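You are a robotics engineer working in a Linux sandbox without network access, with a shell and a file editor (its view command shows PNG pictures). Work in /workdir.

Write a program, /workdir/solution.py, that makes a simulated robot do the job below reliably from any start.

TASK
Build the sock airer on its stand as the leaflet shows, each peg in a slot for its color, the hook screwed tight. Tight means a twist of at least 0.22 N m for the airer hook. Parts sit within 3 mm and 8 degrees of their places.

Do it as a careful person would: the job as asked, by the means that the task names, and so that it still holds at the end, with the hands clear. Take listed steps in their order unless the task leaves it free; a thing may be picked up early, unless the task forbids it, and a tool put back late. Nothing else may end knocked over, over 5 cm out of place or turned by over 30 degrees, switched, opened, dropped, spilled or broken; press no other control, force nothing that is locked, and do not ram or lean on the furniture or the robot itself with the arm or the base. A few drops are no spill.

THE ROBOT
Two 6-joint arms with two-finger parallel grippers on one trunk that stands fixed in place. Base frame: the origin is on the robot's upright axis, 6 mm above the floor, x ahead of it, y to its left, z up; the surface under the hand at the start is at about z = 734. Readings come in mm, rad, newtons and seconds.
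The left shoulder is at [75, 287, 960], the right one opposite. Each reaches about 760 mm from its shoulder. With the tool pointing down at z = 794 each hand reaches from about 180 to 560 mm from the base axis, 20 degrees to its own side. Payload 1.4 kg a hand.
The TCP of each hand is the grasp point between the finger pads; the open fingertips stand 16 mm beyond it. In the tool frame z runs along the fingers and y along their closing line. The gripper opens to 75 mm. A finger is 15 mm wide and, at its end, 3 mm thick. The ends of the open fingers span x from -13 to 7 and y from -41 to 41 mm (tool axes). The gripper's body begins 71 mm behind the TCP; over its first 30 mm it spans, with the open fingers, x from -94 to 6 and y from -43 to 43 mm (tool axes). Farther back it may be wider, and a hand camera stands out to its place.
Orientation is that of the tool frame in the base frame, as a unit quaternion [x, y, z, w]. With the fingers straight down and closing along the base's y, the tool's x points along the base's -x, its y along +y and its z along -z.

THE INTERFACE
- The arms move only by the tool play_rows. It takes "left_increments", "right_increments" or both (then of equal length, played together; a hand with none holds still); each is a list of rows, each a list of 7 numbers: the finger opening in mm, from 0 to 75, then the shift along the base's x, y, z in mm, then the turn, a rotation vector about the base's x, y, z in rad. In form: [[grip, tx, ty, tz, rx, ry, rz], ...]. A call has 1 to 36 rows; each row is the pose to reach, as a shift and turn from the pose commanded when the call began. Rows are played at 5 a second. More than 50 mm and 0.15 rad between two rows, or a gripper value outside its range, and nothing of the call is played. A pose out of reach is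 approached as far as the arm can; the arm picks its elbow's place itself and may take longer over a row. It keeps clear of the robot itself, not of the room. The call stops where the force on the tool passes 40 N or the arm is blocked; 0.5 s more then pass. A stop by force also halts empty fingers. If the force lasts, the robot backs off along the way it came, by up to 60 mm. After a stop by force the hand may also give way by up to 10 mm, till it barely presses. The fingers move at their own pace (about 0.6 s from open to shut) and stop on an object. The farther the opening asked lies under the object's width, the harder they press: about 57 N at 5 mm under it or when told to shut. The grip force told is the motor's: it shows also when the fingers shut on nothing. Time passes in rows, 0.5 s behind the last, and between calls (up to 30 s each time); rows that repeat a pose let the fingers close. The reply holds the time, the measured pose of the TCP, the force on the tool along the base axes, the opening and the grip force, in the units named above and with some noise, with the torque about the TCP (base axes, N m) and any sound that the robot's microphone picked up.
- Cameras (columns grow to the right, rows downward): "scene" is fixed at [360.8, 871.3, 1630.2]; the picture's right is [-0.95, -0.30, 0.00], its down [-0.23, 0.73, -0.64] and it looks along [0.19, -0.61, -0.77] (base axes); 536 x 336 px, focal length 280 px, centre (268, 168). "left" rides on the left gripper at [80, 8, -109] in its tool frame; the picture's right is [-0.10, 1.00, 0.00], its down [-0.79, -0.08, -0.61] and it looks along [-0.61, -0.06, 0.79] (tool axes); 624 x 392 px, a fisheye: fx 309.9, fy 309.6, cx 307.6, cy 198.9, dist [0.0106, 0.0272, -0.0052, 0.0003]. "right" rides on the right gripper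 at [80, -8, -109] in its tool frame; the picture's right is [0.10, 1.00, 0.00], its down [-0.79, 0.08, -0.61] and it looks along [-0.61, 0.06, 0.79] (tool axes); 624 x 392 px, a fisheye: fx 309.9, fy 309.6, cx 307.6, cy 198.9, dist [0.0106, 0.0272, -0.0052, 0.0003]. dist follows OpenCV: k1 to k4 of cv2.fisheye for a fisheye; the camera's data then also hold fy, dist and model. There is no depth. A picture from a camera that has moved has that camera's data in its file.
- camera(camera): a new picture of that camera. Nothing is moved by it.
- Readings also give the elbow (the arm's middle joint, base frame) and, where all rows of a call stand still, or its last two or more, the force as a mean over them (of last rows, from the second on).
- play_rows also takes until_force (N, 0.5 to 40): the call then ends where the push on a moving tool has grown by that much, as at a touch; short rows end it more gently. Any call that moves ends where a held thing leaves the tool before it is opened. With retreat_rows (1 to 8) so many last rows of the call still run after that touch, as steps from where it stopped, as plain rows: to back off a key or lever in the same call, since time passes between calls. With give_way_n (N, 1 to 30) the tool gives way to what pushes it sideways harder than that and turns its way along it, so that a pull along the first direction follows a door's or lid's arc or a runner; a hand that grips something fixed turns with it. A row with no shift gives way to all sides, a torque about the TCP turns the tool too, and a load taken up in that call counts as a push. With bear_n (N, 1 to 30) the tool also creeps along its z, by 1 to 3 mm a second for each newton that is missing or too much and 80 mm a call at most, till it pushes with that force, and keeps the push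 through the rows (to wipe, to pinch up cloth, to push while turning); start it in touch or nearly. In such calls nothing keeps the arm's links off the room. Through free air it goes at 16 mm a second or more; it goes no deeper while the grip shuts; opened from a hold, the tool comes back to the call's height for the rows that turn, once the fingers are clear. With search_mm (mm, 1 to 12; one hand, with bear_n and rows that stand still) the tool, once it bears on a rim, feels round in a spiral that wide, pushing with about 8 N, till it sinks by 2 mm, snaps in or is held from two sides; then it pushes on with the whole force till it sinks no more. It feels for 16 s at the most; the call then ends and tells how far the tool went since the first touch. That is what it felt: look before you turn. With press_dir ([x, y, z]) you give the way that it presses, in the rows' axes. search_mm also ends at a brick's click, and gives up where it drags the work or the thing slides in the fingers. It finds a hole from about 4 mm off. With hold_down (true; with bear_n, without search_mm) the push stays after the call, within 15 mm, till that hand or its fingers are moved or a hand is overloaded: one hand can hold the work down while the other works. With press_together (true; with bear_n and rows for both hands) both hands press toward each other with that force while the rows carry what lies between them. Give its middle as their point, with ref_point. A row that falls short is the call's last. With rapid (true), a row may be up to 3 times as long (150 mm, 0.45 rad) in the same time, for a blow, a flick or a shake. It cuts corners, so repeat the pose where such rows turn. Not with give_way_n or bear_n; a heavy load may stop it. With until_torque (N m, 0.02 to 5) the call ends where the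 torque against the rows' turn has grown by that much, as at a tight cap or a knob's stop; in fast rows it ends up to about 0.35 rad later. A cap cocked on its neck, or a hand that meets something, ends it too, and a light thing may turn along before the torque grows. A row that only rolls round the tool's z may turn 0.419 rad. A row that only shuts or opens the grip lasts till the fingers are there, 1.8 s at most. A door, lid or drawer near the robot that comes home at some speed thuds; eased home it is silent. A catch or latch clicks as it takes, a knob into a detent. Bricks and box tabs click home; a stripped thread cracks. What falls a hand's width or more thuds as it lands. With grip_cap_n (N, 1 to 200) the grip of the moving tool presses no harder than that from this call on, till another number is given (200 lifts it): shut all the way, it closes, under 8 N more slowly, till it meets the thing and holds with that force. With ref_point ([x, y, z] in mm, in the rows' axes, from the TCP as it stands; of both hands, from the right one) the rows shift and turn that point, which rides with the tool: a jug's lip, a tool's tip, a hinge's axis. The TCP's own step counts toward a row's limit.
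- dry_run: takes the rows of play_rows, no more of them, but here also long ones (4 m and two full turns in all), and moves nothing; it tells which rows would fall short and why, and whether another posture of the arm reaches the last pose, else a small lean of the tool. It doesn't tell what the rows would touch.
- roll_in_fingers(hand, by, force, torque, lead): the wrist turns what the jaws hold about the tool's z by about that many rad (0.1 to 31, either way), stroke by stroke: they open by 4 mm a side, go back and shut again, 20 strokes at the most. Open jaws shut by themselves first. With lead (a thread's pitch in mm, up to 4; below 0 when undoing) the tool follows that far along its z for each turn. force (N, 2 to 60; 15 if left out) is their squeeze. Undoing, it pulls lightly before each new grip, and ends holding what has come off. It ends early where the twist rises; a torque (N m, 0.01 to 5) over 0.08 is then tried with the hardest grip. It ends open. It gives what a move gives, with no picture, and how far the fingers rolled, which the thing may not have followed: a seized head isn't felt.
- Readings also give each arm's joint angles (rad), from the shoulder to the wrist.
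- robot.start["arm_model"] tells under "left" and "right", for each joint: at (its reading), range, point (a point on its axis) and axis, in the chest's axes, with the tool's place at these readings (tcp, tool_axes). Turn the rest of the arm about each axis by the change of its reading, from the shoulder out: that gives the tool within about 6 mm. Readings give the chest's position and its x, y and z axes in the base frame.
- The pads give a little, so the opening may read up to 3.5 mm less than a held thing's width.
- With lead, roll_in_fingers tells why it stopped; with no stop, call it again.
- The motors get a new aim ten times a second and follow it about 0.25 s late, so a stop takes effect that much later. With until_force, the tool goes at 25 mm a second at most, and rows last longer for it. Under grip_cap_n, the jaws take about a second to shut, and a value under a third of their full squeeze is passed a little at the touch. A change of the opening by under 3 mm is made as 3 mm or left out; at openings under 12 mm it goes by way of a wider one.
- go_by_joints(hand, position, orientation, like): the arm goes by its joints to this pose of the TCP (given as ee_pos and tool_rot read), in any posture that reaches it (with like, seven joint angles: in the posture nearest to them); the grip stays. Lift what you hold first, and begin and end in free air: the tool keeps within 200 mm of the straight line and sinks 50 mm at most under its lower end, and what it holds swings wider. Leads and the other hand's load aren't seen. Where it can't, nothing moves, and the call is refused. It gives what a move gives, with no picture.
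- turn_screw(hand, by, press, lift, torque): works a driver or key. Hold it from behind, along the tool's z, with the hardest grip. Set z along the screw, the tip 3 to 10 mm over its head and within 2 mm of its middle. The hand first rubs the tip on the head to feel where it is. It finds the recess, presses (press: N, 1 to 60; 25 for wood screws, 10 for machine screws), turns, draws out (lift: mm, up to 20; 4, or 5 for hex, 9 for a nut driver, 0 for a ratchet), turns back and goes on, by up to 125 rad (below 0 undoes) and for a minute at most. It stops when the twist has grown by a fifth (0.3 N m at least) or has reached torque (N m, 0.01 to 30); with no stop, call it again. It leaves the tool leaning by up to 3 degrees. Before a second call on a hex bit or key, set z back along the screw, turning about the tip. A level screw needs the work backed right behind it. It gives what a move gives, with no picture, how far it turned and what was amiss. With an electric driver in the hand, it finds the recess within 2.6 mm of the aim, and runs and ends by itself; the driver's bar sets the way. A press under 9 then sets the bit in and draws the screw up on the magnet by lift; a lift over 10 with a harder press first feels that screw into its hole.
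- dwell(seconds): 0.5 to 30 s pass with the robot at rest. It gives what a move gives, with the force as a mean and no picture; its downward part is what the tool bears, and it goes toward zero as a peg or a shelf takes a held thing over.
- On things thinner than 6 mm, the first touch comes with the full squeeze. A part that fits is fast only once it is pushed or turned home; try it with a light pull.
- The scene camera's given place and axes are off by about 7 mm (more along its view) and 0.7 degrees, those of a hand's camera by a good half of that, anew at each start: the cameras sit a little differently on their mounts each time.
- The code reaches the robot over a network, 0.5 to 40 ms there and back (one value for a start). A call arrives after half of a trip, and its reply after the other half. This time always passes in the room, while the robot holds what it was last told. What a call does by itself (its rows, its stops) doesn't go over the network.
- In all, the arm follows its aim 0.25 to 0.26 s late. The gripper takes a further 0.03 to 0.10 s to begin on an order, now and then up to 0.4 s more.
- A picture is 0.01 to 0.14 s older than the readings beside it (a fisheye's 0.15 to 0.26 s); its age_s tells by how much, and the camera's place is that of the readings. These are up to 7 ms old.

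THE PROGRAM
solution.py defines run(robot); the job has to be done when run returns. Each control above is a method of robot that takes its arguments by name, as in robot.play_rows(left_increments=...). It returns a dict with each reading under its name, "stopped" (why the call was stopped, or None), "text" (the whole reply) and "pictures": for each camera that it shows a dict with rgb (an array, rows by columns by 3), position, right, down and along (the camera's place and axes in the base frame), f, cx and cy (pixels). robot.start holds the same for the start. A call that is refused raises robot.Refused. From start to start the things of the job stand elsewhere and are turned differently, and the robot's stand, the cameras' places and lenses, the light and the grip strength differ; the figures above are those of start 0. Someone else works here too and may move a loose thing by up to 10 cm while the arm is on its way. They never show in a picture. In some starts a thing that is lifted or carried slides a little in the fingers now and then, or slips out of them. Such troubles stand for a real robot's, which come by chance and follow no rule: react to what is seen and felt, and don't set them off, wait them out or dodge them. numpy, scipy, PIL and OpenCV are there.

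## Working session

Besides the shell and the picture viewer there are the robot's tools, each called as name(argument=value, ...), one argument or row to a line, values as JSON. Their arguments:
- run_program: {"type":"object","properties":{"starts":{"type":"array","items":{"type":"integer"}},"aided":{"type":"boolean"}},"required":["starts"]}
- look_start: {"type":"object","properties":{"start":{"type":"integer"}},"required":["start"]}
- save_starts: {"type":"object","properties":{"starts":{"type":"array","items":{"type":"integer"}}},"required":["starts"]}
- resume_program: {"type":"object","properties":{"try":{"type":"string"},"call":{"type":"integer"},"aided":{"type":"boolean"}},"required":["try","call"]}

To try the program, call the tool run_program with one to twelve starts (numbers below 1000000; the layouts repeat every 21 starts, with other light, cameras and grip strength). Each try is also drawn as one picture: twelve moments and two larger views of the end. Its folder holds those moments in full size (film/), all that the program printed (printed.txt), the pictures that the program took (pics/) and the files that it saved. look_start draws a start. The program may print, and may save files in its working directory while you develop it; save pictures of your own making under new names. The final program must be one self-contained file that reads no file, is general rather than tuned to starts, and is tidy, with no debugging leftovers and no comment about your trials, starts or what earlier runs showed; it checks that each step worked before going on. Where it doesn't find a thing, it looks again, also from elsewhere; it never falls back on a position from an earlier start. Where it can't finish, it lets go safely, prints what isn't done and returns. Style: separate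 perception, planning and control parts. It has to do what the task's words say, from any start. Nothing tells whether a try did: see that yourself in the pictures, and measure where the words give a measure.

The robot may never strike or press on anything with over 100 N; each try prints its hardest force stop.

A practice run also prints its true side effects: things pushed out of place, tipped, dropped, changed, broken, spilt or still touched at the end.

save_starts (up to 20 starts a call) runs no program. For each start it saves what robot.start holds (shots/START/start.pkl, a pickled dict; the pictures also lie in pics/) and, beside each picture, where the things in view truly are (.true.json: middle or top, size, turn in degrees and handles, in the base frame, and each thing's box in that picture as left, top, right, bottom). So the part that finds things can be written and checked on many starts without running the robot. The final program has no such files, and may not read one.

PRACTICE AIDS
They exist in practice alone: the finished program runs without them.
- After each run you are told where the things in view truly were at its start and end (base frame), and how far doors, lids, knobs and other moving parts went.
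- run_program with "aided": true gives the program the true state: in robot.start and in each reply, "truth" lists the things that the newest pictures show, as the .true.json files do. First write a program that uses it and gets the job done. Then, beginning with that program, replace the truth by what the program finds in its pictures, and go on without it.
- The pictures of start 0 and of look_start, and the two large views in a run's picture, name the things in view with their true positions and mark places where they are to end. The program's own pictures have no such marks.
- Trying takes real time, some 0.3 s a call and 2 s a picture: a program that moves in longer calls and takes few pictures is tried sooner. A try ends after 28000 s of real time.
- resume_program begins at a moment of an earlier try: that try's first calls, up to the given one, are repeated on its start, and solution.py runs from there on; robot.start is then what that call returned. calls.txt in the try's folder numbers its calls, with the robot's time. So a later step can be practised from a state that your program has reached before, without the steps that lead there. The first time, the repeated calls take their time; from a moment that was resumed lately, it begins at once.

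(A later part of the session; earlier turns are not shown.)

```bash
cd /workdir && cat src/g_space.py src/h_grasps.py
```

```text
# =============================================================================
# Planning 1: free space, ways through it, and places to look from.
# =============================================================================

TRUNK = pose((-20, 0, 700)), np.array([150.0, 400.0, 230.0])
FAR = 60.0


def shape_balls(shape, scale):
    """Points along the edges of a shape's bounds, as balls."""
    points = []
    for lo, hi in shape.bounds:
        longest = np.argmax(hi - lo)
        points += itertools.product(*(np.linspace(lo[k], hi[k], 2 + int((hi[k] - lo[k]) / 14) * (k == longest)) for k in range(3)))
    return np.c_[np.array(points) * scale, np.zeros(len(points))]


def carried(balls, t):
    return np.c_[apply(t, balls[:, :3]), balls[:, 3]]


class Space:
    """The table and boxes on it. Solids are (shape, pose, scale)."""

    def __init__(self, floor, solids, fixtures=(TRUNK,)):
        boxes = [*fixtures] + [(t @ pose(scale * (lo + hi) / 2), scale * (hi - lo) / 2)
                               for shape, t, scale in solids for lo, hi in shape.bounds]
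        self.floor = floor
        self.frames, self.halves = np.array([inv(t) for t, _ in boxes]), np.array([half for _, half in boxes])

    def box_distances(self, points, near=slice(None)):
        frames = self.frames[near]
        local = (points @ frames[:, :3, :3].reshape(-1, 3).T).reshape(len(points), -1, 3) + frames[:, :3, 3]
        beyond = np.abs(local) - self.halves[near]
        return np.sqrt((np.maximum(beyond, 0) ** 2).sum(2)) + np.minimum(beyond.max(2), 0)

    def clearance(self, t, balls, floor=True):
        """The least distance of balls that ride with each pose from anything, up to FAR."""
        middle = (balls[:, :3].min(0) + balls[:, :3].max(0)) / 2
        size = (np.linalg.norm(balls[:, :3] - middle, axis=1) + balls[:, 3]).max()
        result = []
        for one in np.reshape(t, (-1, 4, 4)):
            points = apply(one, balls[:, :3])
            lowest = (points[:, 2] - balls[:, 3]).min()
            least = min(FAR, lowest - self.floor if floor else FAR)
            near = self.box_distances(apply(one, middle[None]))[0] < size + FAR
            if near.any():
                least = min(least, (self.box_distances(points, near).min(1) - balls[:, 3]).min())
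            result.append(least)
        return np.reshape(result, np.shape(t)[:-2])


def joint_line(arm, waypoints, length=32.0, turn=0.11):
    """Postures along straight lines in joint space, in steps of at most this length and turn; without the first."""
    path = []
    for a, b in zip(waypoints[:-1], waypoints[1:]):
        t = arm.fk(np.linspace(a, b, 9))
        spin = np.arccos(np.clip((np.einsum('nij,nij->n', t[1:, :3, :3], t[:-1, :3, :3]) - 1) / 2, -1, 1))
        steps = 8 * max(np.linalg.norm(np.diff(t[:, :3, 3], axis=0), axis=1).max() / length, spin.max() / turn)
        path.append(np.linspace(a, b, max(1, math.ceil(steps)) + 1)[1:])
    return np.concatenate(path)


def find_way(arm, start, goal, space, balls):
    """Waypoints from one posture to another that keep clear, by raising the arm as far as needed."""
    ends = space.clearance(arm.true_tool(np.array([start, goal])), balls)
    places = arm.fk(np.array([start, goal]))[:, :3, 3]

    def raised(q, height, back):
        t = arm.fk(q)
        inward = unit((arm.foot - t[:3, 3]) * (1, 1, 0))
        for extra in range(0, 130, 10):
            via = arm.ik(shifted(t, Z * height + inward * (back + extra)))
            if via[2] > min(q[2], 0.55):
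                break
        return np.clip(via, arm.low + 0.03, arm.high - 0.03)

    def spare(waypoints):
        path = joint_line(arm, waypoints, 16, 0.08)
        away = np.linalg.norm(arm.fk(path)[:, None, :3, 3] - places, axis=2)
        needed = np.minimum(24, (np.minimum(ends, 24) - 4 + 0.2 * away).min(1))
        room = space.clearance(arm.true_tool(path), balls)
        return (room - needed).min() - 100 * (room.min() < min(3, ends.min() - 3))

    def ways_out(q):
        steps = arm.ik(shifted(arm.fk(q), np.vstack([ring(radius, 0) for radius in (30, 65, 110)])))
        return [[q, step, raised(step, space.floor + 260 - arm.fk(q)[2, 3], 0)] for step in [q, *steps[arm.slack(steps) > 0]]]

    def ways():
        yield [start, goal]
        for top, back in ((25, 0), (60, 0), (100, 20), (150, 40), (100, 110), (210, 60)):
            yield [start, *(raised(q, places[:, 2].max() + top - place[2], back) for q, place in zip((start, goal), places)), goal]
        yield max(ways_out(start), key=spare) + max(ways_out(goal), key=spare)[::-1]

    best = (-25, None)
    for waypoints in ways():
        best = max(best, (spare(waypoints), waypoints), key=lambda way: way[0])
        if best[0] >= 0:
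            break
    return best[1]


def posture_at(arm, azimuth, radius, height, pitch, roll=0.0):
    """The posture with the tool leaning outward at this place; azimuth is toward the arm's own side."""
    heading = rot(Z * arm.sign * azimuth)
    t = pose(arm.foot + heading @ (radius, 0, height), heading @ rot(-Y * pitch) @ rot(Z * roll) @ DOWN)
    return np.clip(arm.ik(t), arm.low + 0.1, arm.high - 0.1)


def viewpoints(arm, lens, point, distance, roll=None, least_elbow=0.6):
    """Postures that show a point ahead of the fingers, the steepest and nearest first."""
    rolls = np.arange(-105, 106, 35) * DEG if roll is None else [roll]
    pitch, lean, spin, away = grid(np.arange(-10, 56, 8) * DEG, np.arange(-24, 25, 12) * DEG, rolls, distance * np.array([1, 1.15, 1.35, 1.6, 2]))
    heading = math.atan2(*(point - arm.foot)[1::-1])
    r = turns(2, heading) @ turns(1, -pitch) @ turns(0, lean) @ turns(2, spin) @ DOWN
    mount = arm.mount()
    sight = r @ (mount[:3, :3] @ lens.rays(lens.centre - (0, 0.27 * lens.f[1])))
    q = arm.readings_for(poses(point - sight * away[:, None] - r @ mount[:3, 3], r))
    cost = away / distance + 2.5 * (1 + sight[:, 2]) + 0.15 * np.abs(spin) + 0.3 * np.abs(lean)
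    return q[[k for k in np.argsort(cost) if arm.slack(q[k]) > 0.1 and q[k, 2] > least_elbow]]
# =============================================================================
# Planning 2: ways to hold a part, and which of them take it from where it is to where it belongs.
# =============================================================================

JAW_PLAY, HOOK_PLAY, HOVER = 12.0, 30.0, 22.0
TIP_REACH, TIP_HALF_WIDTH, MOST_TILT = 15.5, 6.0, 64
REGRASP_COST, OVERHANG_COST, MOST_LEGS = 3.0, 5.0, 3


@dataclass
class Grasps:
    """Tool poses in the part's frame, what speaks against each, and the part's width between the pads."""
    tools: np.ndarray
    costs: np.ndarray
    widths: np.ndarray
    upright_only: np.ndarray

    @staticmethod
    def of(found, upright_only=()):
        every = [*upright_only, *found]
        return Grasps(*(np.array([one[k] for one in every]) for k in range(3)), np.arange(len(every)) < len(upright_only))


def pinches(point, closing, width, rooms, cost=0.0, step=4):
    """Pinches about a point, tilted about the closing line. For each (up, room), the tips stay within that room under the point."""
    up = unit(rooms[0][0] - closing * (closing @ rooms[0][0]))
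    for y, tilt in itertools.product((closing, -closing), np.arange(-MOST_TILT, MOST_TILT + 1, step) * DEG):
        r = np.c_[np.cross(y, -up), y, -up] @ rot(Y * tilt)
        backs = [TIP_REACH + (TIP_HALF_WIDTH * abs(way @ r[:, 0]) - room) / -(way @ r[:, 2]) for way, room in rooms if way @ r[:, 2] < -0.4]
        yield pose(point - max([3.0, *backs]) * r[:, 2], r), cost + 0.8 * (tilt + 10 * DEG) ** 2, width


def pinches_of(shape, scale, up):
    """How a part can be pinched while this direction of its frame points up."""
    found = []
    if shape is HOOK:
        point, width, on_face = scale * Z * KNOB_HEIGHT / 2, 1.93 * scale * KNOB_RADIUS, (Z, scale * KNOB_HEIGHT / 2 - 3)
        if up[2] > UPRIGHT:
            for closing in ring(1, 0)[2:5]:
                found += pinches(point, closing, width, [on_face])
        else:
            found += pinches(point, unit(np.cross(up, Z)), width, [(up, scale * KNOB_RADIUS - 5), on_face])
    elif shape in PEGS.values():
        size = scale * np.array(CAP)
        for k, closing in enumerate((X, Y)):
            if abs(up[k]) < 0.75:
                rooms = [(up, size[1 - k] / 2 - 2)] * int(up[2] < UPRIGHT) + [(Z, size[2] / 2 - 3.5)]
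                found += pinches(Z * size[2] / 2, closing, size[k], rooms, cost=1 - k)
    elif abs(up[1]) < up[2]:
        size = scale * (shape.bounds[0, 1] - shape.bounds[0, 0])
        for x in np.linspace(9 - size[0] / 2, size[0] / 2 - 9, 2 * round(size[0] / 30) + 1):
            found += pinches(np.array([x, 0, size[2] / 2]), Y, size[1], [(up, size[2] / 2 - 2)], (x / 110) ** 2, 8)
    alone = Space(-np.inf, [(shape, np.eye(4), scale)], fixtures=())
    return [one for one in found if alone.clearance(one[0], gripper_balls(one[2] + JAW_PLAY)) > 1.5]


@dataclass(eq=False)
class Station:
    """Where a part is taken or let go."""
    parent: object  # None is the table; an arm already holds the part
    local: np.ndarray
    place: np.ndarray
    depth: float = 0.0  # over which pins or a slot guide the part
    cost: float = 0.0
    play: float = JAW_PLAY
    body: Body = None
    turn: float = 0.0  # that the part has to be given there, clockwise
    rest: np.ndarray = None  # where it comes to rest on its parent

    @property
    def lift(self):
        return self.depth + HOVER


@dataclass
class Leg:
    arm: Arm
    grasp: np.ndarray
    width: float
    source: Station
    goal: Station


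def strain(arm, tools):
    """What speaks against these tool poses; infinite out of reach."""
    q = arm.readings_for(tools)
    slack = arm.slack(q)
    wrist = np.linalg.norm((arm.chain(q)[..., 3, :] - arm.foot)[..., :2], axis=-1)
    cost = 2 * np.maximum(0, 0.9 - q[..., 2]) + 3 * np.maximum(0, 0.25 - slack) + 0.3 * (q[..., 4] - math.pi / 2) ** 2
    return np.where((slack > 0.05) & (wrist > 170), cost, np.inf)


def room_for(space, arm, tool, gap, lift):
    """The gripper's clearance at a pose and straight above it. The fingertips may come a little closer."""
    balls = gripper_balls(gap, arm.sign)
    tips = balls[:, 2] > 8
    room = space.clearance(tool, balls[tips]) + 1
    for height in np.linspace(0, lift, 2 + int(lift / 25)):
        if room > 0:
            room = min(room, space.clearance(shifted(tool, Z * height), balls[~tips]))
    return room


def cheapest_chain(table, first, between, last, direct):
    """The cost and the (station, way, station) legs of the best chain in a table of costs by station and way of holding."""
    rows, arrived, trail, best = first, np.zeros(len(first)), [], (np.inf, [])
    for _ in range(MOST_LEGS):
        options = arrived[:, None] + table[rows]
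        holding, origin = options.min(0), rows[options.argmin(0)]
        ends = holding + table[last]
        if ends.min() < best[0] and (trail or direct):
            goal, way = np.unravel_index(ends.argmin(), ends.shape)
            legs = [(origin[way], way, last[goal])]
            for earlier_origin, ways in trail[::-1]:
                way = ways[legs[0][0] - between[0]]
                legs.insert(0, (earlier_origin[way], way, legs[0][0]))
            best = ends.min(), legs
        if not len(between) or best[0] < holding.min() + REGRASP_COST:
            break
        options = holding + table[between]
        trail.append((origin, options.argmin(1)))
        rows, arrived = between, options.min(1) + REGRASP_COST
    return best


def plan_route(arms, grasps, space, sources, goals, stops=(), later_space=None):
    """The cost and the legs of the best way from a source to a goal, by way of stops where needed.

    A source on an arm is held with the last of the grasps.
    With a later space, the part has to go to a stop first, and all but its first pick-up has to fit into that space.
    """
    if not goals or not sources or not len(grasps.tools):
        return np.inf, []
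    stations, count, checked = [*sources, *goals, *stops], len(grasps.tools), set()
    first, last, between = np.split(np.arange(len(stations)), [len(sources), len(sources) + len(goals)])
    table = np.empty((len(stations), len(arms) * count))
    for row, station in zip(table, stations):
        turned = [nudged(station.place, np.r_[0, 0, 0, -Z * turn]) for turn in np.linspace(0, station.turn, 4 if station.turn else 1)]
        tools = np.array([shifted(station.place, Z * station.lift), *turned])[:, None] @ grasps.tools
        costs = np.where(grasps.upright_only & (station.place[2, 2] < UPRIGHT), np.inf, grasps.costs / 2 + station.cost)
        row[:] = np.concatenate([strain(arm, tools).max(0) + costs for arm in arms])
        if isinstance(station.parent, Arm):
            way = (arms.index(station.parent) + 1) * count - 1
            row[:], row[way] = np.inf, 0
            checked.add((0, way))
    while True:
        cost, legs = cheapest_chain(table, first, between, last, direct=not later_space)
        unchecked = {(k, way) for a, way, b in legs for k in (a, b)} - checked
        if not unchecked:
            return cost, [Leg(arms[way // count], grasps.tools[way % count], grasps.widths[way % count], stations[a], stations[b])
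                          for a, way, b in legs]
        checked |= unchecked
        for k, way in unchecked:
            station, (arm, grasp) = stations[k], divmod(way, count)
            hold = space if k in first else later_space or space, arms[arm], station.place @ grasps.tools[grasp], grasps.widths[grasp] + station.play
            room = room_for(*hold, station.lift)
            table[k, way] += 0.12 * max(0, 10 - room) + OVERHANG_COST * (room_for(*hold, 130) < 2) if room > 2 else np.inf


def plan_strokes(arms, space, centre, scale):
    """For the knob of a hook at this place: the arm, the grasp and the run of yaws that turn it farthest at one go."""
    yaws, best = np.arange(0, 360, 6) * DEG, (-np.inf, None)
    for arm, (grasp, cost, width) in itertools.product(arms, pinches_of(HOOK, scale, Z)):
        if grasp[1, 1] < 0.99:
            continue
        tools = poses(centre, turns(2, yaws)) @ grasp
        free = strain(arm, tools) < 1.45
        free[free] = [room_for(space, arm, tool, width + HOOK_PLAY, 0) > 2 for tool in tools[free]]
        runs = [np.argmin(np.r_[np.roll(free, -k), False]) for k in range(len(yaws))]
        k = np.argmax(runs)
        span = (runs[k] - 1) * yaws[1]
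        if span > 0.6 and min(span, math.pi) - cost > best[0]:
            spare = max(0, span - math.pi - 0.2) / 2
            best = min(span, math.pi) - cost, (arm, grasp, width, yaws[k] + spare, yaws[k] + span - spare)
    return best[1]


def top_points(shape, t, scale):
    """Where a fingertip can press on a part that lies about, the best place first."""
    if shape is HOOK:
        inside = [Z * KNOB_HEIGHT / 2] + [WIRE[2:].mean(0)] * int(t[2, 2] < UPRIGHT)
    elif shape in PEGS.values():
        inside = [-Z * PEG_NECK / 2, Z * CAP[2] / 2, -Z * 44]
    else:
        inside = [X * x for x in sorted(np.linspace(10 - shape.high[0], shape.high[0] - 10, 12), key=abs)]
    points = apply(t, scale * np.array(inside))
    depths = np.array([cast([(shape, t, scale)], point + 1000 * Z, unit(ring(6, -1000, 6)))[0] for point in points])
    heights = np.where(np.isfinite(depths), 1000 - depths, 0)
    return [point + Z * row.max() for point, row in zip(points, heights) if np.ptp(row) < 4 or abs(t[2, 2]) < UPRIGHT]


def plan_touch(arms, space, points, way=np.zeros(3)):
    """The arm and the pose in which shut fingers best touch one of the points from above and can follow a way from there."""
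    pitch, lean, roll = grid(np.arange(-8, 65, 6) * DEG, np.arange(-30, 31, 15) * DEG, np.arange(-90, 91, 45) * DEG)
    options = []
    for arm, (rank, point) in itertools.product(arms, enumerate(points)):
        r = turns(2, math.atan2(*(point - arm.foot)[1::-1])) @ turns(1, -pitch) @ turns(0, lean) @ turns(2, roll) @ DOWN
        tools = poses(point + np.outer(np.abs(r[:, 2]) @ (TIP_HALF_WIDTH, 2, 0), Z) - (TIP_REACH - 0.5) * r[..., 2], r)
        costs = strain(arm, shifted(tools, np.array([0 * Z, Z * HOVER, way, way + Z * HOVER])[:, None])).max(0)
        costs += 0.15 * rank + 1 + r[:, 2, 2] + 0.2 * np.abs(roll)
        options += [(cost, arm, tool) for cost, tool in zip(costs, tools) if np.isfinite(cost)]
    for _, arm, tool in sorted(options, key=lambda option: option[0]):
        balls = gripper_balls(0, arm.sign)
        path = shifted(tool, np.r_[np.linspace(0 * Z, way, 2 + int(norm(way) / 20)), [Z * HOVER, way + Z * HOVER]])
        if all(space.clearance(one, balls[balls[:, 2] < 3]) > 3.5 for one in path):
            return arm, tool
    return None


def free_places(top, room, balls, attitudes, near, count):
    """Poses for a part on the table, picked from all over the cells that have room; with each, the room it leaves."""
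    rng = np.random.default_rng(0)
    cells = np.argwhere(room > 30)
    if not len(cells):
        return []
    centres = top.xy[tuple(cells[rng.integers(len(cells), size=60 * count)].T)]
    places = (poses(np.c_[centres, np.zeros(len(centres))], turns(2, rng.uniform(0, 2 * math.pi, len(centres))))
              @ np.array(attitudes)[rng.integers(len(attitudes), size=len(centres))])
    points = np.einsum('nij,kj->nki', places[:, :2, :3], balls[:, :3]) + places[:, None, :2, 3]
    left = room[top.cells(points @ (1, 1j))].min(1)
    order = np.argsort(np.linalg.norm(centres - near[:2], axis=1) * rng.uniform(0.1, 1, len(centres)) + 1e6 * (left < 18))
    return [(places[k], left[k]) for k in order[:count] if left[k] >= 18]


def slides(room_at, points, step=15.0, farthest=330.0):
    """Where points on the table can be slid to in one straight move or two: (first move, whole shift, cost) for each place."""
    lengths = np.arange(1, farthest / step) * step
    moves = ring(1, 0, 24)[:, None] * lengths[:, None]
    least = np.minimum(room_at(points) - 2, 12)

    def reachable(origin):
        needed = np.minimum(least + 0.04 * (norm(origin) + lengths[:, None]), 12)
        return moves[np.cumprod((room_at(points + origin + moves[:, :, None]) > needed).all(2), axis=1) > 0]

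    found, firsts = {}, reachable(np.zeros(3))
    for first, second in [(first, np.zeros(3)) for first in firsts] + [(first, second) for first in firsts[::3] for second in reachable(first)[::2]]:
        cost, cell = (norm(first) + norm(second) + 60 * second.any()) / 100, tuple(((first + second) / (2 * step)).round())
        if cell not in found or cost < found[cell][2]:
            found[cell] = first, first + second, cost
    return list(found.values())
```

```bash
cd /workdir && cat src/j_control.py src/l_worker.py
```

```text
# =============================================================================
# Control: one hand's moves, on soft joints with friction.
# =============================================================================

MOST_ROWS = 36
VERTICAL_STIFFNESS = 0.33  # N per mm


class Trouble(Exception):
    """A step that didn't work out and can be tried again."""


class Stuck(Exception):
    """A step that can't be done."""


class Hand:
    def __init__(self, robot, world, side):
        self.robot, self.world, self.side, self.arm = robot, world, side, world.arms[side]
        self.reply, self.grip = robot.start, FULL_GAP
        self.view = self.held = self.held_width = self.taken_from = None
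        self.aim = self.arm.joints_from(robot.start)
        world.postures[self.arm] = Posture(self.aim, np.zeros(6), robot.start[side + '_finger_gap'])
        data = robot.start['pictures'][side]
        axes = Rotation.from_matrix(np.array([data['right'], data['down'], data['along']]).T).as_matrix()
        self.arm.camera_mount = inv(self.arm.fk(self.aim)) @ pose(data['position'], axes)
        self.lens = Lens(data)

    @property
    def q(self):
        return self.world.postures[self.arm].q

    @property
    def gap(self):
        return self.world.postures[self.arm].gap

    @property
    def tool(self):
        return self.world.tool(self.arm)

    @property
    def grasp(self):
        return inv(self.held.local), 0.0, self.held_width

    def look(self):
        data = self.robot.camera(camera=self.side)['pictures'][self.side]
        return View(self.arm, self.world.postures[self.arm], Picture(data, self.arm.mount(), self.gap))

    def play(self, aims, **options):
        """Plays rows that command these postures. Returns why they were cut short, or None."""
        for first in range(0, len(aims), MOST_ROWS):
            part, here = aims[first:first + MOST_ROWS], self.arm.fk(self.aim)
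            rows = [[float(self.grip), *difference(t, here).tolist()] for t in self.arm.fk(part)]
            self.reply = self.robot.play_rows(**{self.side + '_increments': rows}, **options)
            before, q = self.world.postures[self.arm], self.arm.joints_from(self.reply)
            last_way = before.last_way
            for step in (np.diff(part, axis=0) if np.abs(q - before.q).max() > 0.05 and len(part) > 1 else [q - before.q]):
                last_way = np.clip(last_way + step / 0.0015, -1, 1)
            self.world.postures[self.arm] = Posture(q, last_way, self.reply[self.side + '_finger_gap'])
            trouble = self.reply['stopped'] or ('short' if 'out of reach' in self.reply['text'] else None)
            self.aim = q if trouble else part[-1]
            if self.held and self.gap < self.held_width - 4.5:
                body, self.held = self.held, None
                self.world.lose(body)
                raise Trouble(f'the {body.name} slipped out of the fingers')
            if trouble:
                return trouble
        return None

    def travel(self, waypoints):
        path = joint_line(self.arm, [self.aim, *waypoints[1:]])
        return self.play(np.r_[path[:-1], np.linspace(path[-2] if len(path) > 1 else self.aim, path[-1], 6)[[3, 5]]])

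    def set_grip(self, gap, **options):
        self.grip = float(np.clip(gap, 0, FULL_GAP))
        return self.play(np.array([self.aim] * 3), **options)

    def exerted(self, components):
        """The force or twist that best explains by how much the command leads, friction included."""
        leads = self.arm.jacobian(self.q)[components] / STIFFNESS / FRICTION_LEAD
        return np.linalg.lstsq(leads.T, (self.aim - self.q) / FRICTION_LEAD, rcond=None)[0]

    @property
    def push(self):
        return -self.exerted([0, 1, 2])[2]

    @property
    def twist(self):
        return self.exerted([0, 1, 2, 5])[3]

    def line_to(self, tool, step):
        d = difference(tool, self.tool)
        rows = max(1, math.ceil(max(norm(d[:3]) / step, norm(d[3:]) / 0.08)))
        return [nudged(self.tool, d * (k + 1) / rows) for k in range(rows)]

    def glide(self, tools, push=0.0, twist=0.0, **options):
        """Moves through these true poses, pushing down so hard and allowing for the joints' friction."""
        q = self.arm.readings_for(np.array([self.tool, *tools]))
        q += self.q - q[0]
        leads = [self.arm.lead_for(one, -push * Z, twist) for one in q[1:]] + FRICTION_LEAD * np.tanh(np.diff(q, axis=0) / 0.004)
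        return self.play_smoothly(q[1:] + leads, **options)

    def play_smoothly(self, aims, **options):
        aims = np.clip(aims, self.arm.low, self.arm.high)
        return self.play(joint_line(self.arm, [self.aim, *aims], 14, 0.12), **options)

    def move_to(self, tool, push=0.0, step=10.0):
        return self.glide(self.line_to(tool, step), push)

    def press(self, push):
        """Pushes straight down where the tool is, and no longer to any side."""
        return self.glide([self.tool], push)

    def nudge(self, d, step=10.0):
        """Shifts and turns the command, which goes on leading as it does."""
        q = self.arm.readings_for(np.array([self.tool, *self.line_to(nudged(self.tool, d), step)]))
        return self.play_smoothly(self.aim + q[1:] - q[0])

    def settle(self, tool, tolerance=0.5, tries=7):
        """Works the tool up to a pose against the joints' friction. Tells whether it got there."""
        for attempt in range(tries + 1):
            d = difference(tool, self.tool)
            if max(norm(d[:2]), abs(d[2]) / 2.5, 100 * norm(d[3:])) < tolerance * (1 + attempt / 10):
                return True
            if attempt == tries or (attempt and norm(self.exerted([0, 1, 2])) > 6):
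                break
            self.nudge(d * (1 if norm(d[:3]) > 5 else 0.6))
        return norm(d[:3]) < 2.5

    def lower(self, tool, tip, guided, push):
        """Goes down toward a pose until it stops, and returns the height left.

        Until pins or a slot take over at the height `guided`, it steers the point `tip` of the tool frame.
        """
        patience = 0.6
        for _ in range(45):
            d = difference(tool @ pose(tip), self.tool @ pose(tip))
            height = -d[2]
            if height < 0 and guided:
                break
            if self.push > 3.0 or height < 0:
                before = self.tool[2, 3]
                self.nudge(np.r_[0, 0, min(0, (self.push - push) / VERTICAL_STIFFNESS), 0, 0, 0])
                if before - self.tool[2, 3] < 2 or height < 1.5:
                    break
            elif height > guided - 3:
                waiting = 0 < height - guided < 4 and guided and norm(d[:2]) + 50 * abs(d[5]) > patience
                patience += 0.07 * waiting
                down = 0.3 if waiting else np.clip((height - guided) / 2, 2.5, 8)
                self.nudge(difference(nudged(self.tool @ pose(tip), np.r_[0.6 * d[:2], -down, 0.5 * d[3:]]) @ pose(-tip), self.tool))
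            else:
                self.nudge(np.r_[0, 0, -min(height + 4, 14), 0, 0, 0], 5)
        return self.tool[2, 3] - tool[2, 3]

    def rub(self, tool, push, widest):
        """Circles about a pose under a light push until the tool sinks or has strayed that far."""
        self.press(push)
        height, turn = self.tool[2, 3], np.arange(1, 9) / 8
        centre = pose(np.r_[tool[:2, 3], height], tool[:3, :3])
        for lap in range(2, 12):
            circle = (lap + turn) * np.exp(2j * math.pi * turn)
            q = self.arm.readings_for(np.array([self.tool, *shifted(centre, np.c_[circle.real, circle.imag, 0 * turn])]))
            self.play_smoothly(self.q + q[1:] - q[0] + self.arm.lead_for(self.q, -push * Z))
            if self.tool[2, 3] < height - 3.5 or norm((self.tool - centre)[:2, 3]) > widest:
                break

    def is_caught(self):
        """Tells whether the tool stays put when it pulls lightly to either side."""
        start, q = self.tool, self.q
        for pull in (2, 3, 4, -2, -3, -4):
            self.play_smoothly(np.array([q + self.arm.lead_for(q, pull * start[:3, 1] - 1.5 * Z)]))
            if abs((self.tool - start)[:3, 3] @ start[:3, 1]) > 5:
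                return False
        self.play_smoothly(np.array([q + self.arm.lead_for(q, -1.5 * Z)]))
        return True

    def rise(self, height):
        return self.move_to(shifted(self.tool, Z * height), -1.0 if self.held else 0.0)
# =============================================================================
# The worker: takes, puts, slides and turns one part, looking before and after each step.
# =============================================================================

SLIP = sigmas(2, 0.3, 2, 0.7, 2.5, 0.7)
ON_STUD = sigmas(0.2, 0.2, 0.8, 0.4, 0.4, 0.5)
SQUEEZE, SLIP_PIXELS = 8.0, 1.0
SEAT_TOLERANCE = 2.5
TIGHT_TWIST = 0.45


class Worker(Scout):
    def looseness(self, body):
        """How a body may have shifted since it was last touched."""
        if isinstance(body.parent, Arm):
            return np.sqrt(np.kron(np.eye(2), body.local[:3, :3] ** 2) @ SLIP ** 2)
        return body.sigma / 4

    def expect(self, hand, body, share=None):
        """Looks whether a body still lies where it was."""
        self.world.loosen(body, self.looseness(body))
        if not self.observe(hand, body) and not (share and hand.view.support.get(body, Support(share=1)).share > share):
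            self.world.lose(body)
            raise Trouble(f'the {body.name} is not where it was')

    def check_grip(self, hand):
        """Looks how the part sits in the fingers now; tells whether it shows there."""
        world, body = self.world, hand.held
        self.observe(hand)
        view, before = hand.view, world.save()
        edges = view.picture.predict_edges(world.camera(view), world.solid(body), [world.solid(body)])
        slips = [pose((x, 0, z), rot(Y * pitch * DEG)) for x, z, pitch in grid((0, -6, 6, -13, 13), (0, 6, -6), (0, -9, 9, -20, 20)).T]
        places = [(0, hand.arm, slip @ body.local, self.looseness(body)) for slip in slips]
        found = self.adopt_best(body, places[:1], [view]) or self.adopt_best(body, places[1:], [view])
        moved = np.abs(world.residuals(view, body, edges)[0]).max(initial=0)
        note('    grip', found, '%.1f px' % moved, difference(body.local, places[0][2]) / np.r_[1, 1, 1, DEG, DEG, DEG])
        if moved < SLIP_PIXELS:
            world.restore(before)
        return found

    def take(self, hand, leg):
        world, source = self.world, leg.source
        body = source.body

        def target(height=0.0):
            return shifted(world.pose_of(body) @ leg.grasp, Z * height)

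        hand.grip = min(FULL_GAP, leg.width + source.play)
        self.go(hand, hand.arm.readings_for(target(HOVER + 8)))
        self.expect(hand, body)
        hand.move_to(target(14))
        hand.settle(target(14), 1.5, 3)
        hand.nudge(difference(target(1), hand.tool), 7)
        self.expect(hand, body, 0.3)
        if not hand.settle(target(), 1.0):
            raise Trouble(f'the fingers did not get round the {body.name}')
        hand.set_grip(leg.width - SQUEEZE)
        if abs(hand.gap - leg.width + 1) > 4:
            hand.set_grip(leg.width + source.play)
            raise Trouble(f'the {body.name} is not between the fingers')
        off = difference(inv(hand.tool) @ target(), np.eye(4)) * (1, 0, 1, 0, 1, 0)
        world.attach(body, hand.arm, nudged(np.eye(4), off) @ inv(leg.grasp), np.zeros(6))
        hand.held, hand.held_width = body, hand.gap
        hand.rise(source.lift)
        self.check_grip(hand)

    def look_past(self, hand, tool):
        """Looks from both sides of a pose, where the held part hides less of what lies under it."""
        for side in (1, -1):
            q = hand.arm.readings_for(shifted(tool, side * 50 * tool[:3, 1] + 10 * Z))
            if hand.arm.slack(q) > 0.03 and self.space().clearance(hand.arm.true_tool(q), self.balls(hand)) > 12:
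                self.go(hand, q)
                self.check_grip(hand)

    def put(self, hand, goal):
        world, body = self.world, hand.held
        is_peg = body in self.pegs
        push, tolerance = (4.0, 4.5) if is_peg else (6.0, SEAT_TOLERANCE) if goal.parent else (3.0, 5.0)

        def target(height=0.0):
            return shifted(world.placed(goal.parent, goal.local), Z * height) @ inv(body.local)

        def lower(extra=0.0):
            return hand.lower(target(), apply(body.local, Z * body.shape.low[2] * world.scale), goal.depth, push + extra)

        for attempt in range(4):
            if goal.parent and (attempt or body.shape in (SPINE, COVER)):
                self.look_past(hand, target(goal.lift))
            self.go(hand, hand.arm.readings_for(target(goal.lift)))
            self.check_grip(hand)
            hand.move_to(target(goal.depth + 10))
            if goal.parent:
                self.check_grip(hand)
            left, before = lower(), np.inf
            while goal.parent and (left > tolerance or goal.turn) and left < before - 4:
                note('blocked %.1f' % left)
                self.check_grip(hand)
                hand.rub(target(), push / 2 + 0.5, 3.0 if is_peg or goal.turn else 5.0)
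                hand.press(3.0)
                left, before = lower(2.0), left
            if goal.turn:
                self.turn_knob(hand, goal.turn, 4.0)
            hand.press(1.5)
            self.check_grip(hand)
            off = difference(world.pose_of(body), world.placed(goal.parent, goal.local))
            note('left %.1f' % left, 'off', off / np.r_[1, 1, 1, DEG, DEG, DEG])
            left = hand.tool[2, 3] - target()[2, 3]
            if hand.is_caught() if goal.turn else left < max(tolerance, is_peg * (goal.depth - 20)):
                return
            hand.rise(goal.lift - left)
        raise Trouble(f'the {body.name} does not go into its place')

    def let_go(self, hand, goal):
        world, body = self.world, hand.held
        local, hand.held = world.local_to(goal.parent, world.pose_of(body)), None
        if goal.turn:
            world.attach(body, goal.parent, flat_pose(goal.local[:3, 3], yaw_of(local)), ON_STUD)
        elif goal.parent:
            world.attach(body, goal.parent, goal.rest, SEATED)
        else:
            world.attach(body, None, settled(body.shape, world.scale, local), ON_TABLE if body in self.strips else ROLLED_ABOUT)
        hand.set_grip(hand.held_width + goal.play)
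        hand.rise(HOVER + 8)
        self.confirm(hand, body)

    def confirm(self, hand, body):
        """Looks whether a part that was let go lies where it should; a peg may stand proud of its slot."""
        world, point = self.world, self.world.pose_of(body)[:3, 3]
        places = [(0, body.parent, body.local, body.sigma)]
        if body in self.pegs and body.parent:
            places = self.places_in(body.parent, self.slot_of(body))
        self.observe(hand, without=body)
        world.lose(body)
        if not (self.adopt_best(body, places, [hand.view], 0.8) or self.adopt_best(body, places, self.look_around(point, 2), 0.8)):
            raise Trouble(f'the {body.name} did not stay where it was put')
        note('seat', difference(body.local, places[0][2]) / np.r_[1, 1, 1, DEG, DEG, DEG])

    def touch(self, body, points, way=np.zeros(3)):
        """Sets shut fingers on one of a body's points, from where they can follow a way. Returns the hand, if one can."""
        plan = plan_touch(list(self.hands), self.space(), points, way)
        if not plan:
            return None
        hand, local = self.hands[plan[0]], inv(self.world.pose_of(body)) @ plan[1]
        hand.grip = 0.0
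        self.go(hand, hand.arm.readings_for(shifted(plan[1], Z * HOVER)))
        self.expect(hand, body, 0.45)
        hand.lower(self.world.pose_of(body) @ local, Z * TIP_REACH, 0, 4.0)
        return hand

    def drag(self, body, way):
        """Slides a part over the table under the fingertips; tells whether a hand could get at it."""
        world = self.world
        hand = self.touch(body, top_points(*world.solid(body)), way)
        if hand:
            start = hand.tool
            hand.move_to(shifted(start, way + 8 * unit(way)), 4.0)
            hand.press(2.0)
            moved = shifted(body.local, (hand.tool - start)[:3, 3] * (1, 1, 0))
            world.attach(body, None, moved, np.maximum(body.sigma, sigmas(5, 5, 0, 0, 0, 4)))
            hand.rise(HOVER + 8)
            self.confirm(hand, body)
        return bool(hand)

    def press_home(self, peg):
        hand = self.touch(peg, [apply(self.world.pose_of(peg), Z * CAP[2] * self.world.scale)])
        if hand:
            home = shifted(hand.tool, -Z * self.pride(peg))
            hand.rub(hand.tool, 3.0, 2.0)
            hand.lower(home, Z * TIP_REACH, PEG_REACH, 5.0)
            hand.rise(HOVER + 8)
            self.confirm(hand, peg)

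    # ----- the hook on its stud

    def arc(self, tool, angle, step):
        """Poses of a tool that goes clockwise round the stud."""
        axis = pose(apply(self.world.pose_of(self.spine), Z * STUD_TOP))
        return [axis @ flat_pose((0, 0, 0), -a) @ inv(axis) @ tool for a in np.linspace(0, angle, 2 + int(abs(angle) / step))[1:]]

    def turn_knob(self, hand, angle, push):
        """Turns the held knob clockwise until it resists; returns the angle that is left."""
        start = hand.tool
        hand.glide(self.arc(start, angle, 0.04), push, until_torque=0.2)
        return wrap(angle + yaw_of(hand.tool @ inv(start)) - 2) + 2

    def withstands(self, hand, twist):
        """Twists the held knob so hard, again and again; tells whether it stops giving way."""
        hand.glide([hand.tool], 1.0, -twist)
        for _ in range(4):
            start = hand.tool
            hand.glide([start], 1.0, -twist)
            note('   gave %.2f' % (yaw_of(hand.tool @ inv(start)) / DEG), hand.twist)
            if abs(yaw_of(hand.tool @ inv(start))) < 0.4 * DEG and -hand.twist > 0.8 * twist:
                return True
        return False

    def sight_hook(self, hand):
        """Looks how far down the hook is and which way its loop faces."""
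        world, hook = self.world, self.hook
        self.observe(hand, without=hook)
        turned = [hook.local @ flat_pose((0, 0, 0), yaw * DEG) for yaw in range(-30, 31, 2)]
        contrast = Sight.of(world, hand.view, world.bodies).wire_contrast([world.placed(self.spine, t) for t in turned], world.scale)
        best = turned[np.argmax(contrast - 0.02 * np.linspace(-1, 1, len(turned)) ** 2)]
        note('   loop', np.argmax(contrast) * 2 - 30, '%.2f' % contrast.max(), 'z %.1f' % hook.local[2, 3])
        return self.adopt_best(hook, [(0, self.spine, flat_pose(Z * best[2, 3], yaw_of(best)), ON_STUD)], [hand.view])

    def stroke(self, hand, grasp, width, low, high):
        """Takes the knob at a yaw up to `high`, with the loop between the pads, and turns it to `low`. Tells whether it is tight."""
        world, hook = self.world, self.hook

        def target(yaw, height):
            return flat_pose(world.pose_of(hook)[:3, 3] + Z * height, yaw) @ grasp

        yaws = np.arange(high, low + 0.35, -0.02)
        yaw = yaws[np.argmax(np.abs(wrap(yaws - yaw_of(world.pose_of(hook)), math.pi)) < 42 * DEG)]
        hand.grip = width + HOOK_PLAY
        now = (low + high) / 2 + wrap(yaw_of(hand.tool @ inv(grasp)) - (low + high) / 2)
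        if norm(difference(hand.tool, target(now, 0))) < 12:
            hand.glide(self.arc(target(now, 4), now - yaw, 0.1))
        else:
            self.go(hand, hand.arm.readings_for(target(yaw, HOVER)))
            self.sight_hook(hand)
            hand.move_to(target(yaw, 4))
        self.sight_hook(hand)
        hand.settle(target(yaw, 1.5), 1.3, 4)
        hand.set_grip(width - SQUEEZE)
        if hand.gap < width - 5:
            hand.set_grip(width + HOOK_PLAY)
            raise Trouble('the knob is not between the fingers')
        left, tight = yaw - low, False
        for _ in range(8):
            left = self.turn_knob(hand, left, 2.0)
            tight = (hand.reply['stopped'] or -hand.twist > 0.3) and self.withstands(hand, TIGHT_TWIST)
            if tight or left < 0.25:
                break
        hand.press(0.5)
        hook.local = hook.local @ flat_pose((0, 0, 0), yaw_of(hand.tool @ inv(grasp)) - yaw)
        hand.set_grip(width + HOOK_PLAY)
        return tight
```

```bash
cd /workdir && cat src/m_builder.py
```

```text
# =============================================================================
# The porter: gets a part to where it is wanted, whatever happens on the way.
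# =============================================================================

BAR_SEATS = [flat_pose((x, 0, SPINE_HEIGHT), math.pi / 2) for x in (0, -NOTCH_PITCH, NOTCH_PITCH)]
SPINE_SEAT, COVER_SEAT = pose(Z * POST_TOP), pose(Z * (SPINE_HEIGHT + BAR_HEIGHT))
HOOK_SEAT = pose(Z * (SPINE_HEIGHT + BAR_HEIGHT + COVER_HEIGHT))
THREAD_LEAD_IN = 3.0
LONGEST_DRAG = 130.0


class Porter(Worker):
    def ghosts(self):
        """The airer's frame as it will stand."""
        world = self.world
        spine = world.placed(self.stand, SPINE_SEAT)
        parts = [(SPINE, np.eye(4)), (COVER, COVER_SEAT)] + [(BAR, seat) for seat in BAR_SEATS]
        return [(shape, spine @ world.sized(seat), world.scale) for shape, seat in parts]

    def under_airer(self, shape, place):
        points = apply(place, shape_balls(shape, self.world.scale)[:, :3])
        points[:, 2] = self.world.table + POST_TOP + SPINE_HEIGHT
        return Space(0, self.ghosts(), fixtures=()).box_distances(points).min() < 30

    def room_around(self, body, solids=()):
        """For each cell of the table, how far it is from the rim, from other bodies and from the hull of these solids."""
        world, top, free = self.world, self.top, self.table_top.copy()
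        for other in world.bodies:
            if other is not body and (other.parent is None or other in self.pegs):
                free &= ~top.footprint(*world.solid(other))
        if solids:
            free &= ~top.region(np.vstack([apply(t, shape_balls(shape, scale)[:, :3]) for shape, t, scale in solids]))
        return cv2.distanceTransform(free.astype(np.uint8), cv2.DIST_L2, 5) * top.CELL

    # ----- stations

    def source(self, body):
        place = self.world.pose_of(body)
        upright = place[2, 2] > UPRIGHT
        depth = PEG_REACH * self.world.scale if upright and body in self.pegs else np.clip(body.local[2, 3] - 20, 0, 35)
        return Station(body.parent, body.local, place, depth, play=HOOK_PLAY if upright and body is self.hook else JAW_PLAY, body=body)

    def seats(self, parent, local, depth, yaws=(0, math.pi)):
        turned = [local @ flat_pose((0, 0, 0), yaw) for yaw in yaws]
        return [Station(parent, one, self.world.placed(parent, one), depth * self.world.scale, rest=one) for one in turned]

    def slot_seats(self, parent, slot):
        """A peg may be let go before it is right down, and then a little askew; it drops the rest of the way."""
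        seats = []
        for height, skew_angle in [(0, 0), (10, 0), *itertools.product((22, 34, 45), (0, -6, 6))]:
            for seat in self.seats(parent, slot, PEG_REACH - height):
                seat.local = seat.rest @ flat_pose(Z * height, skew_angle * DEG)
                seat.place, seat.cost = self.world.placed(parent, seat.local), height / 15 + abs(skew_angle) / 10
                seats.append(seat)
        return seats

    def spare_slots(self):
        return [seat for parent, slot, _ in self.slots() if not self.peg_in(parent, slot) for seat in self.seats(parent, slot, PEG_REACH)]

    def stud_seats(self, parent, spine):
        """The hook is started on the stud with as long a turn as can be."""
        seats = []
        for turn in (175, 135, 100, 70):
            for seat in self.seats(parent, spine @ pose(Z * (STUD_TOP - THREAD_LEAD_IN)), THREAD_LEAD_IN, np.arange(0, 360, 15) * DEG):
                seat.turn, seat.cost, seat.play = turn * DEG, (175 - turn) / 50, HOOK_PLAY
                seats.append(seat)
        return seats

    def stops(self, body, attitudes, count=200):
        """Free places on the table, away from where the airer stands."""
        world = self.world
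        attitudes = [resting(body.shape, world.scale, r, np.zeros(2)) for r in attitudes]
        found = free_places(self.top, self.room_around(body, self.ghosts()), shape_balls(body.shape, world.scale), attitudes,
                            world.pose_of(body)[:3, 3], count)
        play = HOOK_PLAY if body is self.hook and attitudes[0][2, 2] > UPRIGHT else JAW_PLAY
        return [Station(None, local, world.placed(None, local), cost=0.03 * max(0, 45 - left), play=play) for local, left in found]

    def standing_stops(self, up):
        """Places where the lying hook can be stood up; it may be let go leaning a little."""
        stops = self.stops(self.hook, [rot(unit(np.cross(up, Z)) * lean * DEG) for lean in (0, -8, 8, -15, 15)], 600)
        for stop in stops:
            stop.cost += 15 * (1 - stop.local[2, 2])
        return stops

    # ----- routes

    def plan(self, sources, goals, aside=False):
        """The legs that take one of the sources' bodies to a goal. With `aside`, it first goes out of the airer's way."""
        world, body, arms = self.world, sources[0].body, list(self.hands)
        holder = self.hands.get(body.parent)
        attitude = (holder.taken_from if holder else sources[0].place)[:3, :3]
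        upright = attitude[2, 2] > UPRIGHT
        grasps = Grasps.of(pinches_of(body.shape, world.scale, attitude[2]) + ([holder.grasp] if holder else []),
                           [] if upright else pinches_of(body.shape, world.scale, Z))
        without = [body] if all(source.body is body for source in sources) else []
        space, later = self.space(without), self.space(without, self.ghosts()) if aside else None
        cost, legs = plan_route(arms, grasps, space, sources, goals, (), later)
        if cost > REGRASP_COST + 1 and not (holder and legs):
            stops = self.spare_slots() if body in self.pegs else []
            if body is self.hook and not upright:
                stops += self.standing_stops(attitude[2])
            if not (body in self.pegs and upright):
                stops += self.stops(body, [settled(body.shape, world.scale, pose(r=attitude))[:3, :3]])
            cost, legs = plan_route(arms, grasps, space, sources, goals, stops, later)
        note('route', body.name, '%.1f' % cost, [(leg.arm.side, '%.0f' % np.degrees(np.arccos(-leg.grasp[2, 2])), 'w%.0f' % leg.width, leg.grasp[:3, 3], leg.goal.place[:3, 3], leg.goal.cost) for leg in legs])
        return legs

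    def slide(self, body, goals):
        """Drags a part that no hand can take toward the nearest place where one can."""
        source, room = self.source(body), self.room_around(body)
        options = {}
        for first, shift, cost in slides(lambda points: room[self.top.cells(points[..., :2] @ (1, 1j))],
                                         apply(source.place, shape_balls(body.shape, self.world.scale)[::2, :3])):
            place = shifted(source.place, shift)
            options[Station(None, shifted(source.local, shift), place, cost=cost + 2 * self.under_airer(body.shape, place),
                            play=source.play, body=body)] = first * min(1, LONGEST_DRAG / norm(first))
        for _ in range(6):
            legs = options and self.plan(list(options), goals)
            if not legs:
                break
            way = options[legs[0].source]
            note('slide', way)
            if self.drag(body, way):
                return
            options = {station: other for station, other in options.items() if unit(other) @ unit(way) < 0.95}
        across = -unit(source.place[:3, 2 if abs(source.place[2, 2]) < UPRIGHT else 1] * (1, 1, 0))
        if not any(self.drag(body, 35 * rot(Z * turn * DEG) @ across) for turn in (0, 180, 90, -90)):
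            raise Stuck(f'no hand gets at the {body.name}')

    def advance(self, bodies, goals, aside=False):
        """Moves one of the bodies one leg toward a goal. Returns it if it has got there."""
        astray = [body for body in bodies if not self.knows(body) or isinstance(body.parent, Arm) or body.local[2, 2] < 0.99]
        bodies = sorted(astray, key=self.knows)[-1:] or bodies
        self.find(bodies[0])
        goals = goals()
        legs = self.plan([self.source(body) for body in bodies], goals, aside)
        if not legs:
            if isinstance(bodies[0].parent, Arm):
                self.set_down(self.hands[bodies[0].parent])
            else:
                self.slide(bodies[0], goals)
            return None
        hand, body, goal = self.hands[legs[0].arm], legs[0].source.body, legs[0].goal
        if not hand.held:
            hand.taken_from = legs[0].source.place
            self.take(hand, legs[0])
            if not plan_route([hand.arm], Grasps.of([hand.grasp]), self.space(), [self.source(body)], [goal])[1]:
                goal = next((leg.goal for leg in self.plan([self.source(body)], goals, aside)), goal)
        self.put(hand, goal)
        self.let_go(hand, goal)
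        return body if goal in goals else None

    def set_down(self, hand):
        """Lays what a hand holds on the table, as it comes."""
        world, body = self.world, hand.held
        attitudes = [rot(Y * pitch * DEG) @ DOWN @ body.local[:3, :3] for pitch in range(-50, 21, 10)]
        stops = self.stops(body, attitudes, 400)
        for stop in stops:
            stop.cost += apply(stop.local, body.shape.bounds.mean((0, 1)))[2] / 10
        legs = plan_route([hand.arm], Grasps.of([hand.grasp]), self.space(), [self.source(body)], stops)[1]
        if not legs:
            raise Stuck(f'there is no room to put the {body.name} down')
        self.put(hand, legs[0].goal)
        self.let_go(hand, legs[0].goal)

    def insist(self, step, tries=12):
        """Repeats a step until it returns something."""
        reason = 'it takes too many moves'
        for _ in range(tries):
            try:
                result = step()
                if result:
                    return result
            except (Trouble, self.robot.Refused) as trouble:
                reason = trouble
                print(f'Trying again: {trouble}')
                self.back_off()
        raise Stuck(reason)

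    def back_off(self):
        for hand in set(self.hands.values()) - self.parked:
            if self.space().clearance(hand.tool, self.balls(hand)) < 20:
                with contextlib.suppress(Trouble, self.robot.Refused):
                    hand.rise(HOVER + 8)


# =============================================================================
# The builder: the leaflet's steps.
# =============================================================================

class Builder(Porter):
    def is_ready(self, body, goals):
        """Moves a part one leg out of the airer's way; tells whether it can be fetched with the frame standing."""
        self.find(body)
        source = self.source(body)
        if source.parent is None and not self.under_airer(body.shape, source.place):
            grasps = Grasps.of(pinches_of(body.shape, self.world.scale, source.place[2, :3]))
            if plan_route(list(self.hands), grasps, self.space([body], self.ghosts()), [source], goals())[0] < REGRASP_COST + 2:
                return True
        self.advance([body], goals, aside=True)
        return False

    def clear_site(self):
        def on_frame(seats):
            return lambda: [one for seat in seats for one in self.seats(self.stand, SPINE_SEAT @ seat, STUD_TOP - seat[2, 3])]

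        waiting = [(self.hook, lambda: self.stud_seats(self.stand, SPINE_SEAT)), *((bar, on_frame(BAR_SEATS)) for bar in self.bars),
                   (self.cover, on_frame([COVER_SEAT]))]
        for body, goals in 2 * waiting:
            with contextlib.suppress(Stuck):
                self.insist(lambda: self.is_ready(body, goals), 7)
            self.empty_hands()

    def fit_spine(self):
        self.insist(lambda: self.advance([self.spine], lambda: self.seats(self.stand, SPINE_SEAT, POST_PIN_TOP - POST_TOP)))

    def fit_bars(self):
        bars = list(self.bars)
        for seat, top in zip(BAR_SEATS, (STUD_TOP, SIDE_PIN_TOP, SIDE_PIN_TOP)):
            bars.remove(self.insist(lambda: self.advance(bars, lambda: self.seats(self.spine, seat, top - SPINE_HEIGHT))))

    def fit_cover(self):
        self.insist(lambda: self.advance([self.cover], lambda: self.seats(self.spine, COVER_SEAT, STUD_TOP - COVER_SEAT[2, 3])))

    def screw_hook(self):
        world, hook = self.world, self.hook
        if not (self.knows(hook) and hook.parent is self.spine or self.advance([hook], lambda: self.stud_seats(self.spine, np.eye(4)))):
            return False
        plan = plan_strokes(list(self.hands), self.space([hook]), world.placed(self.spine, HOOK_SEAT)[:3, 3] + 2 * Z, world.scale)
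        if not plan:
            raise Stuck('no hand can turn the hook')
        note('strokes', plan[0].side, np.degrees(np.arccos(-plan[1][2, 2])), np.degrees(plan[3:]))
        hand = self.hands[plan[0]]
        try:
            tight = any(self.stroke(hand, *plan[1:]) for _ in range(25))
        finally:
            hand.rise(HOVER + 8)
            self.confirm(hand, hook)
        return tight and hook.local[2, 3] - HOOK_SEAT[2, 3] < SEAT_TOLERANCE

    def fit_hook(self):
        self.insist(self.screw_hook)

    def fill_slot(self, parent, slot, pegs):
        peg = self.peg_in(parent, slot)
        if peg not in pegs:
            peg = self.advance(pegs, lambda: self.slot_seats(parent, slot))
        if peg and self.pride(peg) > SEAT_TOLERANCE:
            self.press_home(peg)
            if self.pride(peg) > SEAT_TOLERANCE:
                self.advance([peg], lambda: self.slot_seats(parent, slot))
                return None
        return peg

    def fit_pegs(self, colour):
        """Fills the slots of one colour from the back to the front, so that no peg stands in the way of the next."""
        def order(entry):
            x, y, _ = (inv(self.bench()) @ self.world.placed(*entry[:2]))[:3, 3]
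            return 0.2 * abs(x) - y

        pegs = [peg for peg in self.pegs if peg.shape is PEGS[colour]]
        for parent, slot, _ in sorted((entry for entry in self.slots() if entry[2] == colour), key=order):
            pegs.remove(self.insist(lambda: self.fill_slot(parent, slot, pegs)))

    def empty_hands(self):
        for hand in self.hands.values():
            self.insist(lambda: not hand.held or self.set_down(hand), 4)

    def withdraw(self):
        self.empty_hands()
        for hand in self.hands.values():
            self.insist(lambda: self.park(hand) or True, 3)

    def steps(self):
        return [('looking round', self.survey), ('clearing the site', self.clear_site), ('the spine on the stand', self.fit_spine),
                ('the cross bars', self.fit_bars), ('the cover strip', self.fit_cover), ('the hook screwed tight', self.fit_hook),
                ('the yellow pegs', lambda: self.fit_pegs(YELLOW)), ('the blue pegs', lambda: self.fit_pegs(BLUE)),
                ('the red pegs', lambda: self.fit_pegs(RED))]


def run(robot):
    builder = Builder(robot)
    steps = builder.steps()
    try:
        while steps:
            steps[0][1]()
            print(f'Done: {steps.pop(0)[0]}')
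    except (Stuck, Trouble, robot.Refused) as reason:
        print(f'Not done, as {reason}: ' + ', '.join(name for name, _ in steps))
    try:
        builder.withdraw()
    except Stuck as reason:
        print(f'The hands are not clear, as {reason}')
```

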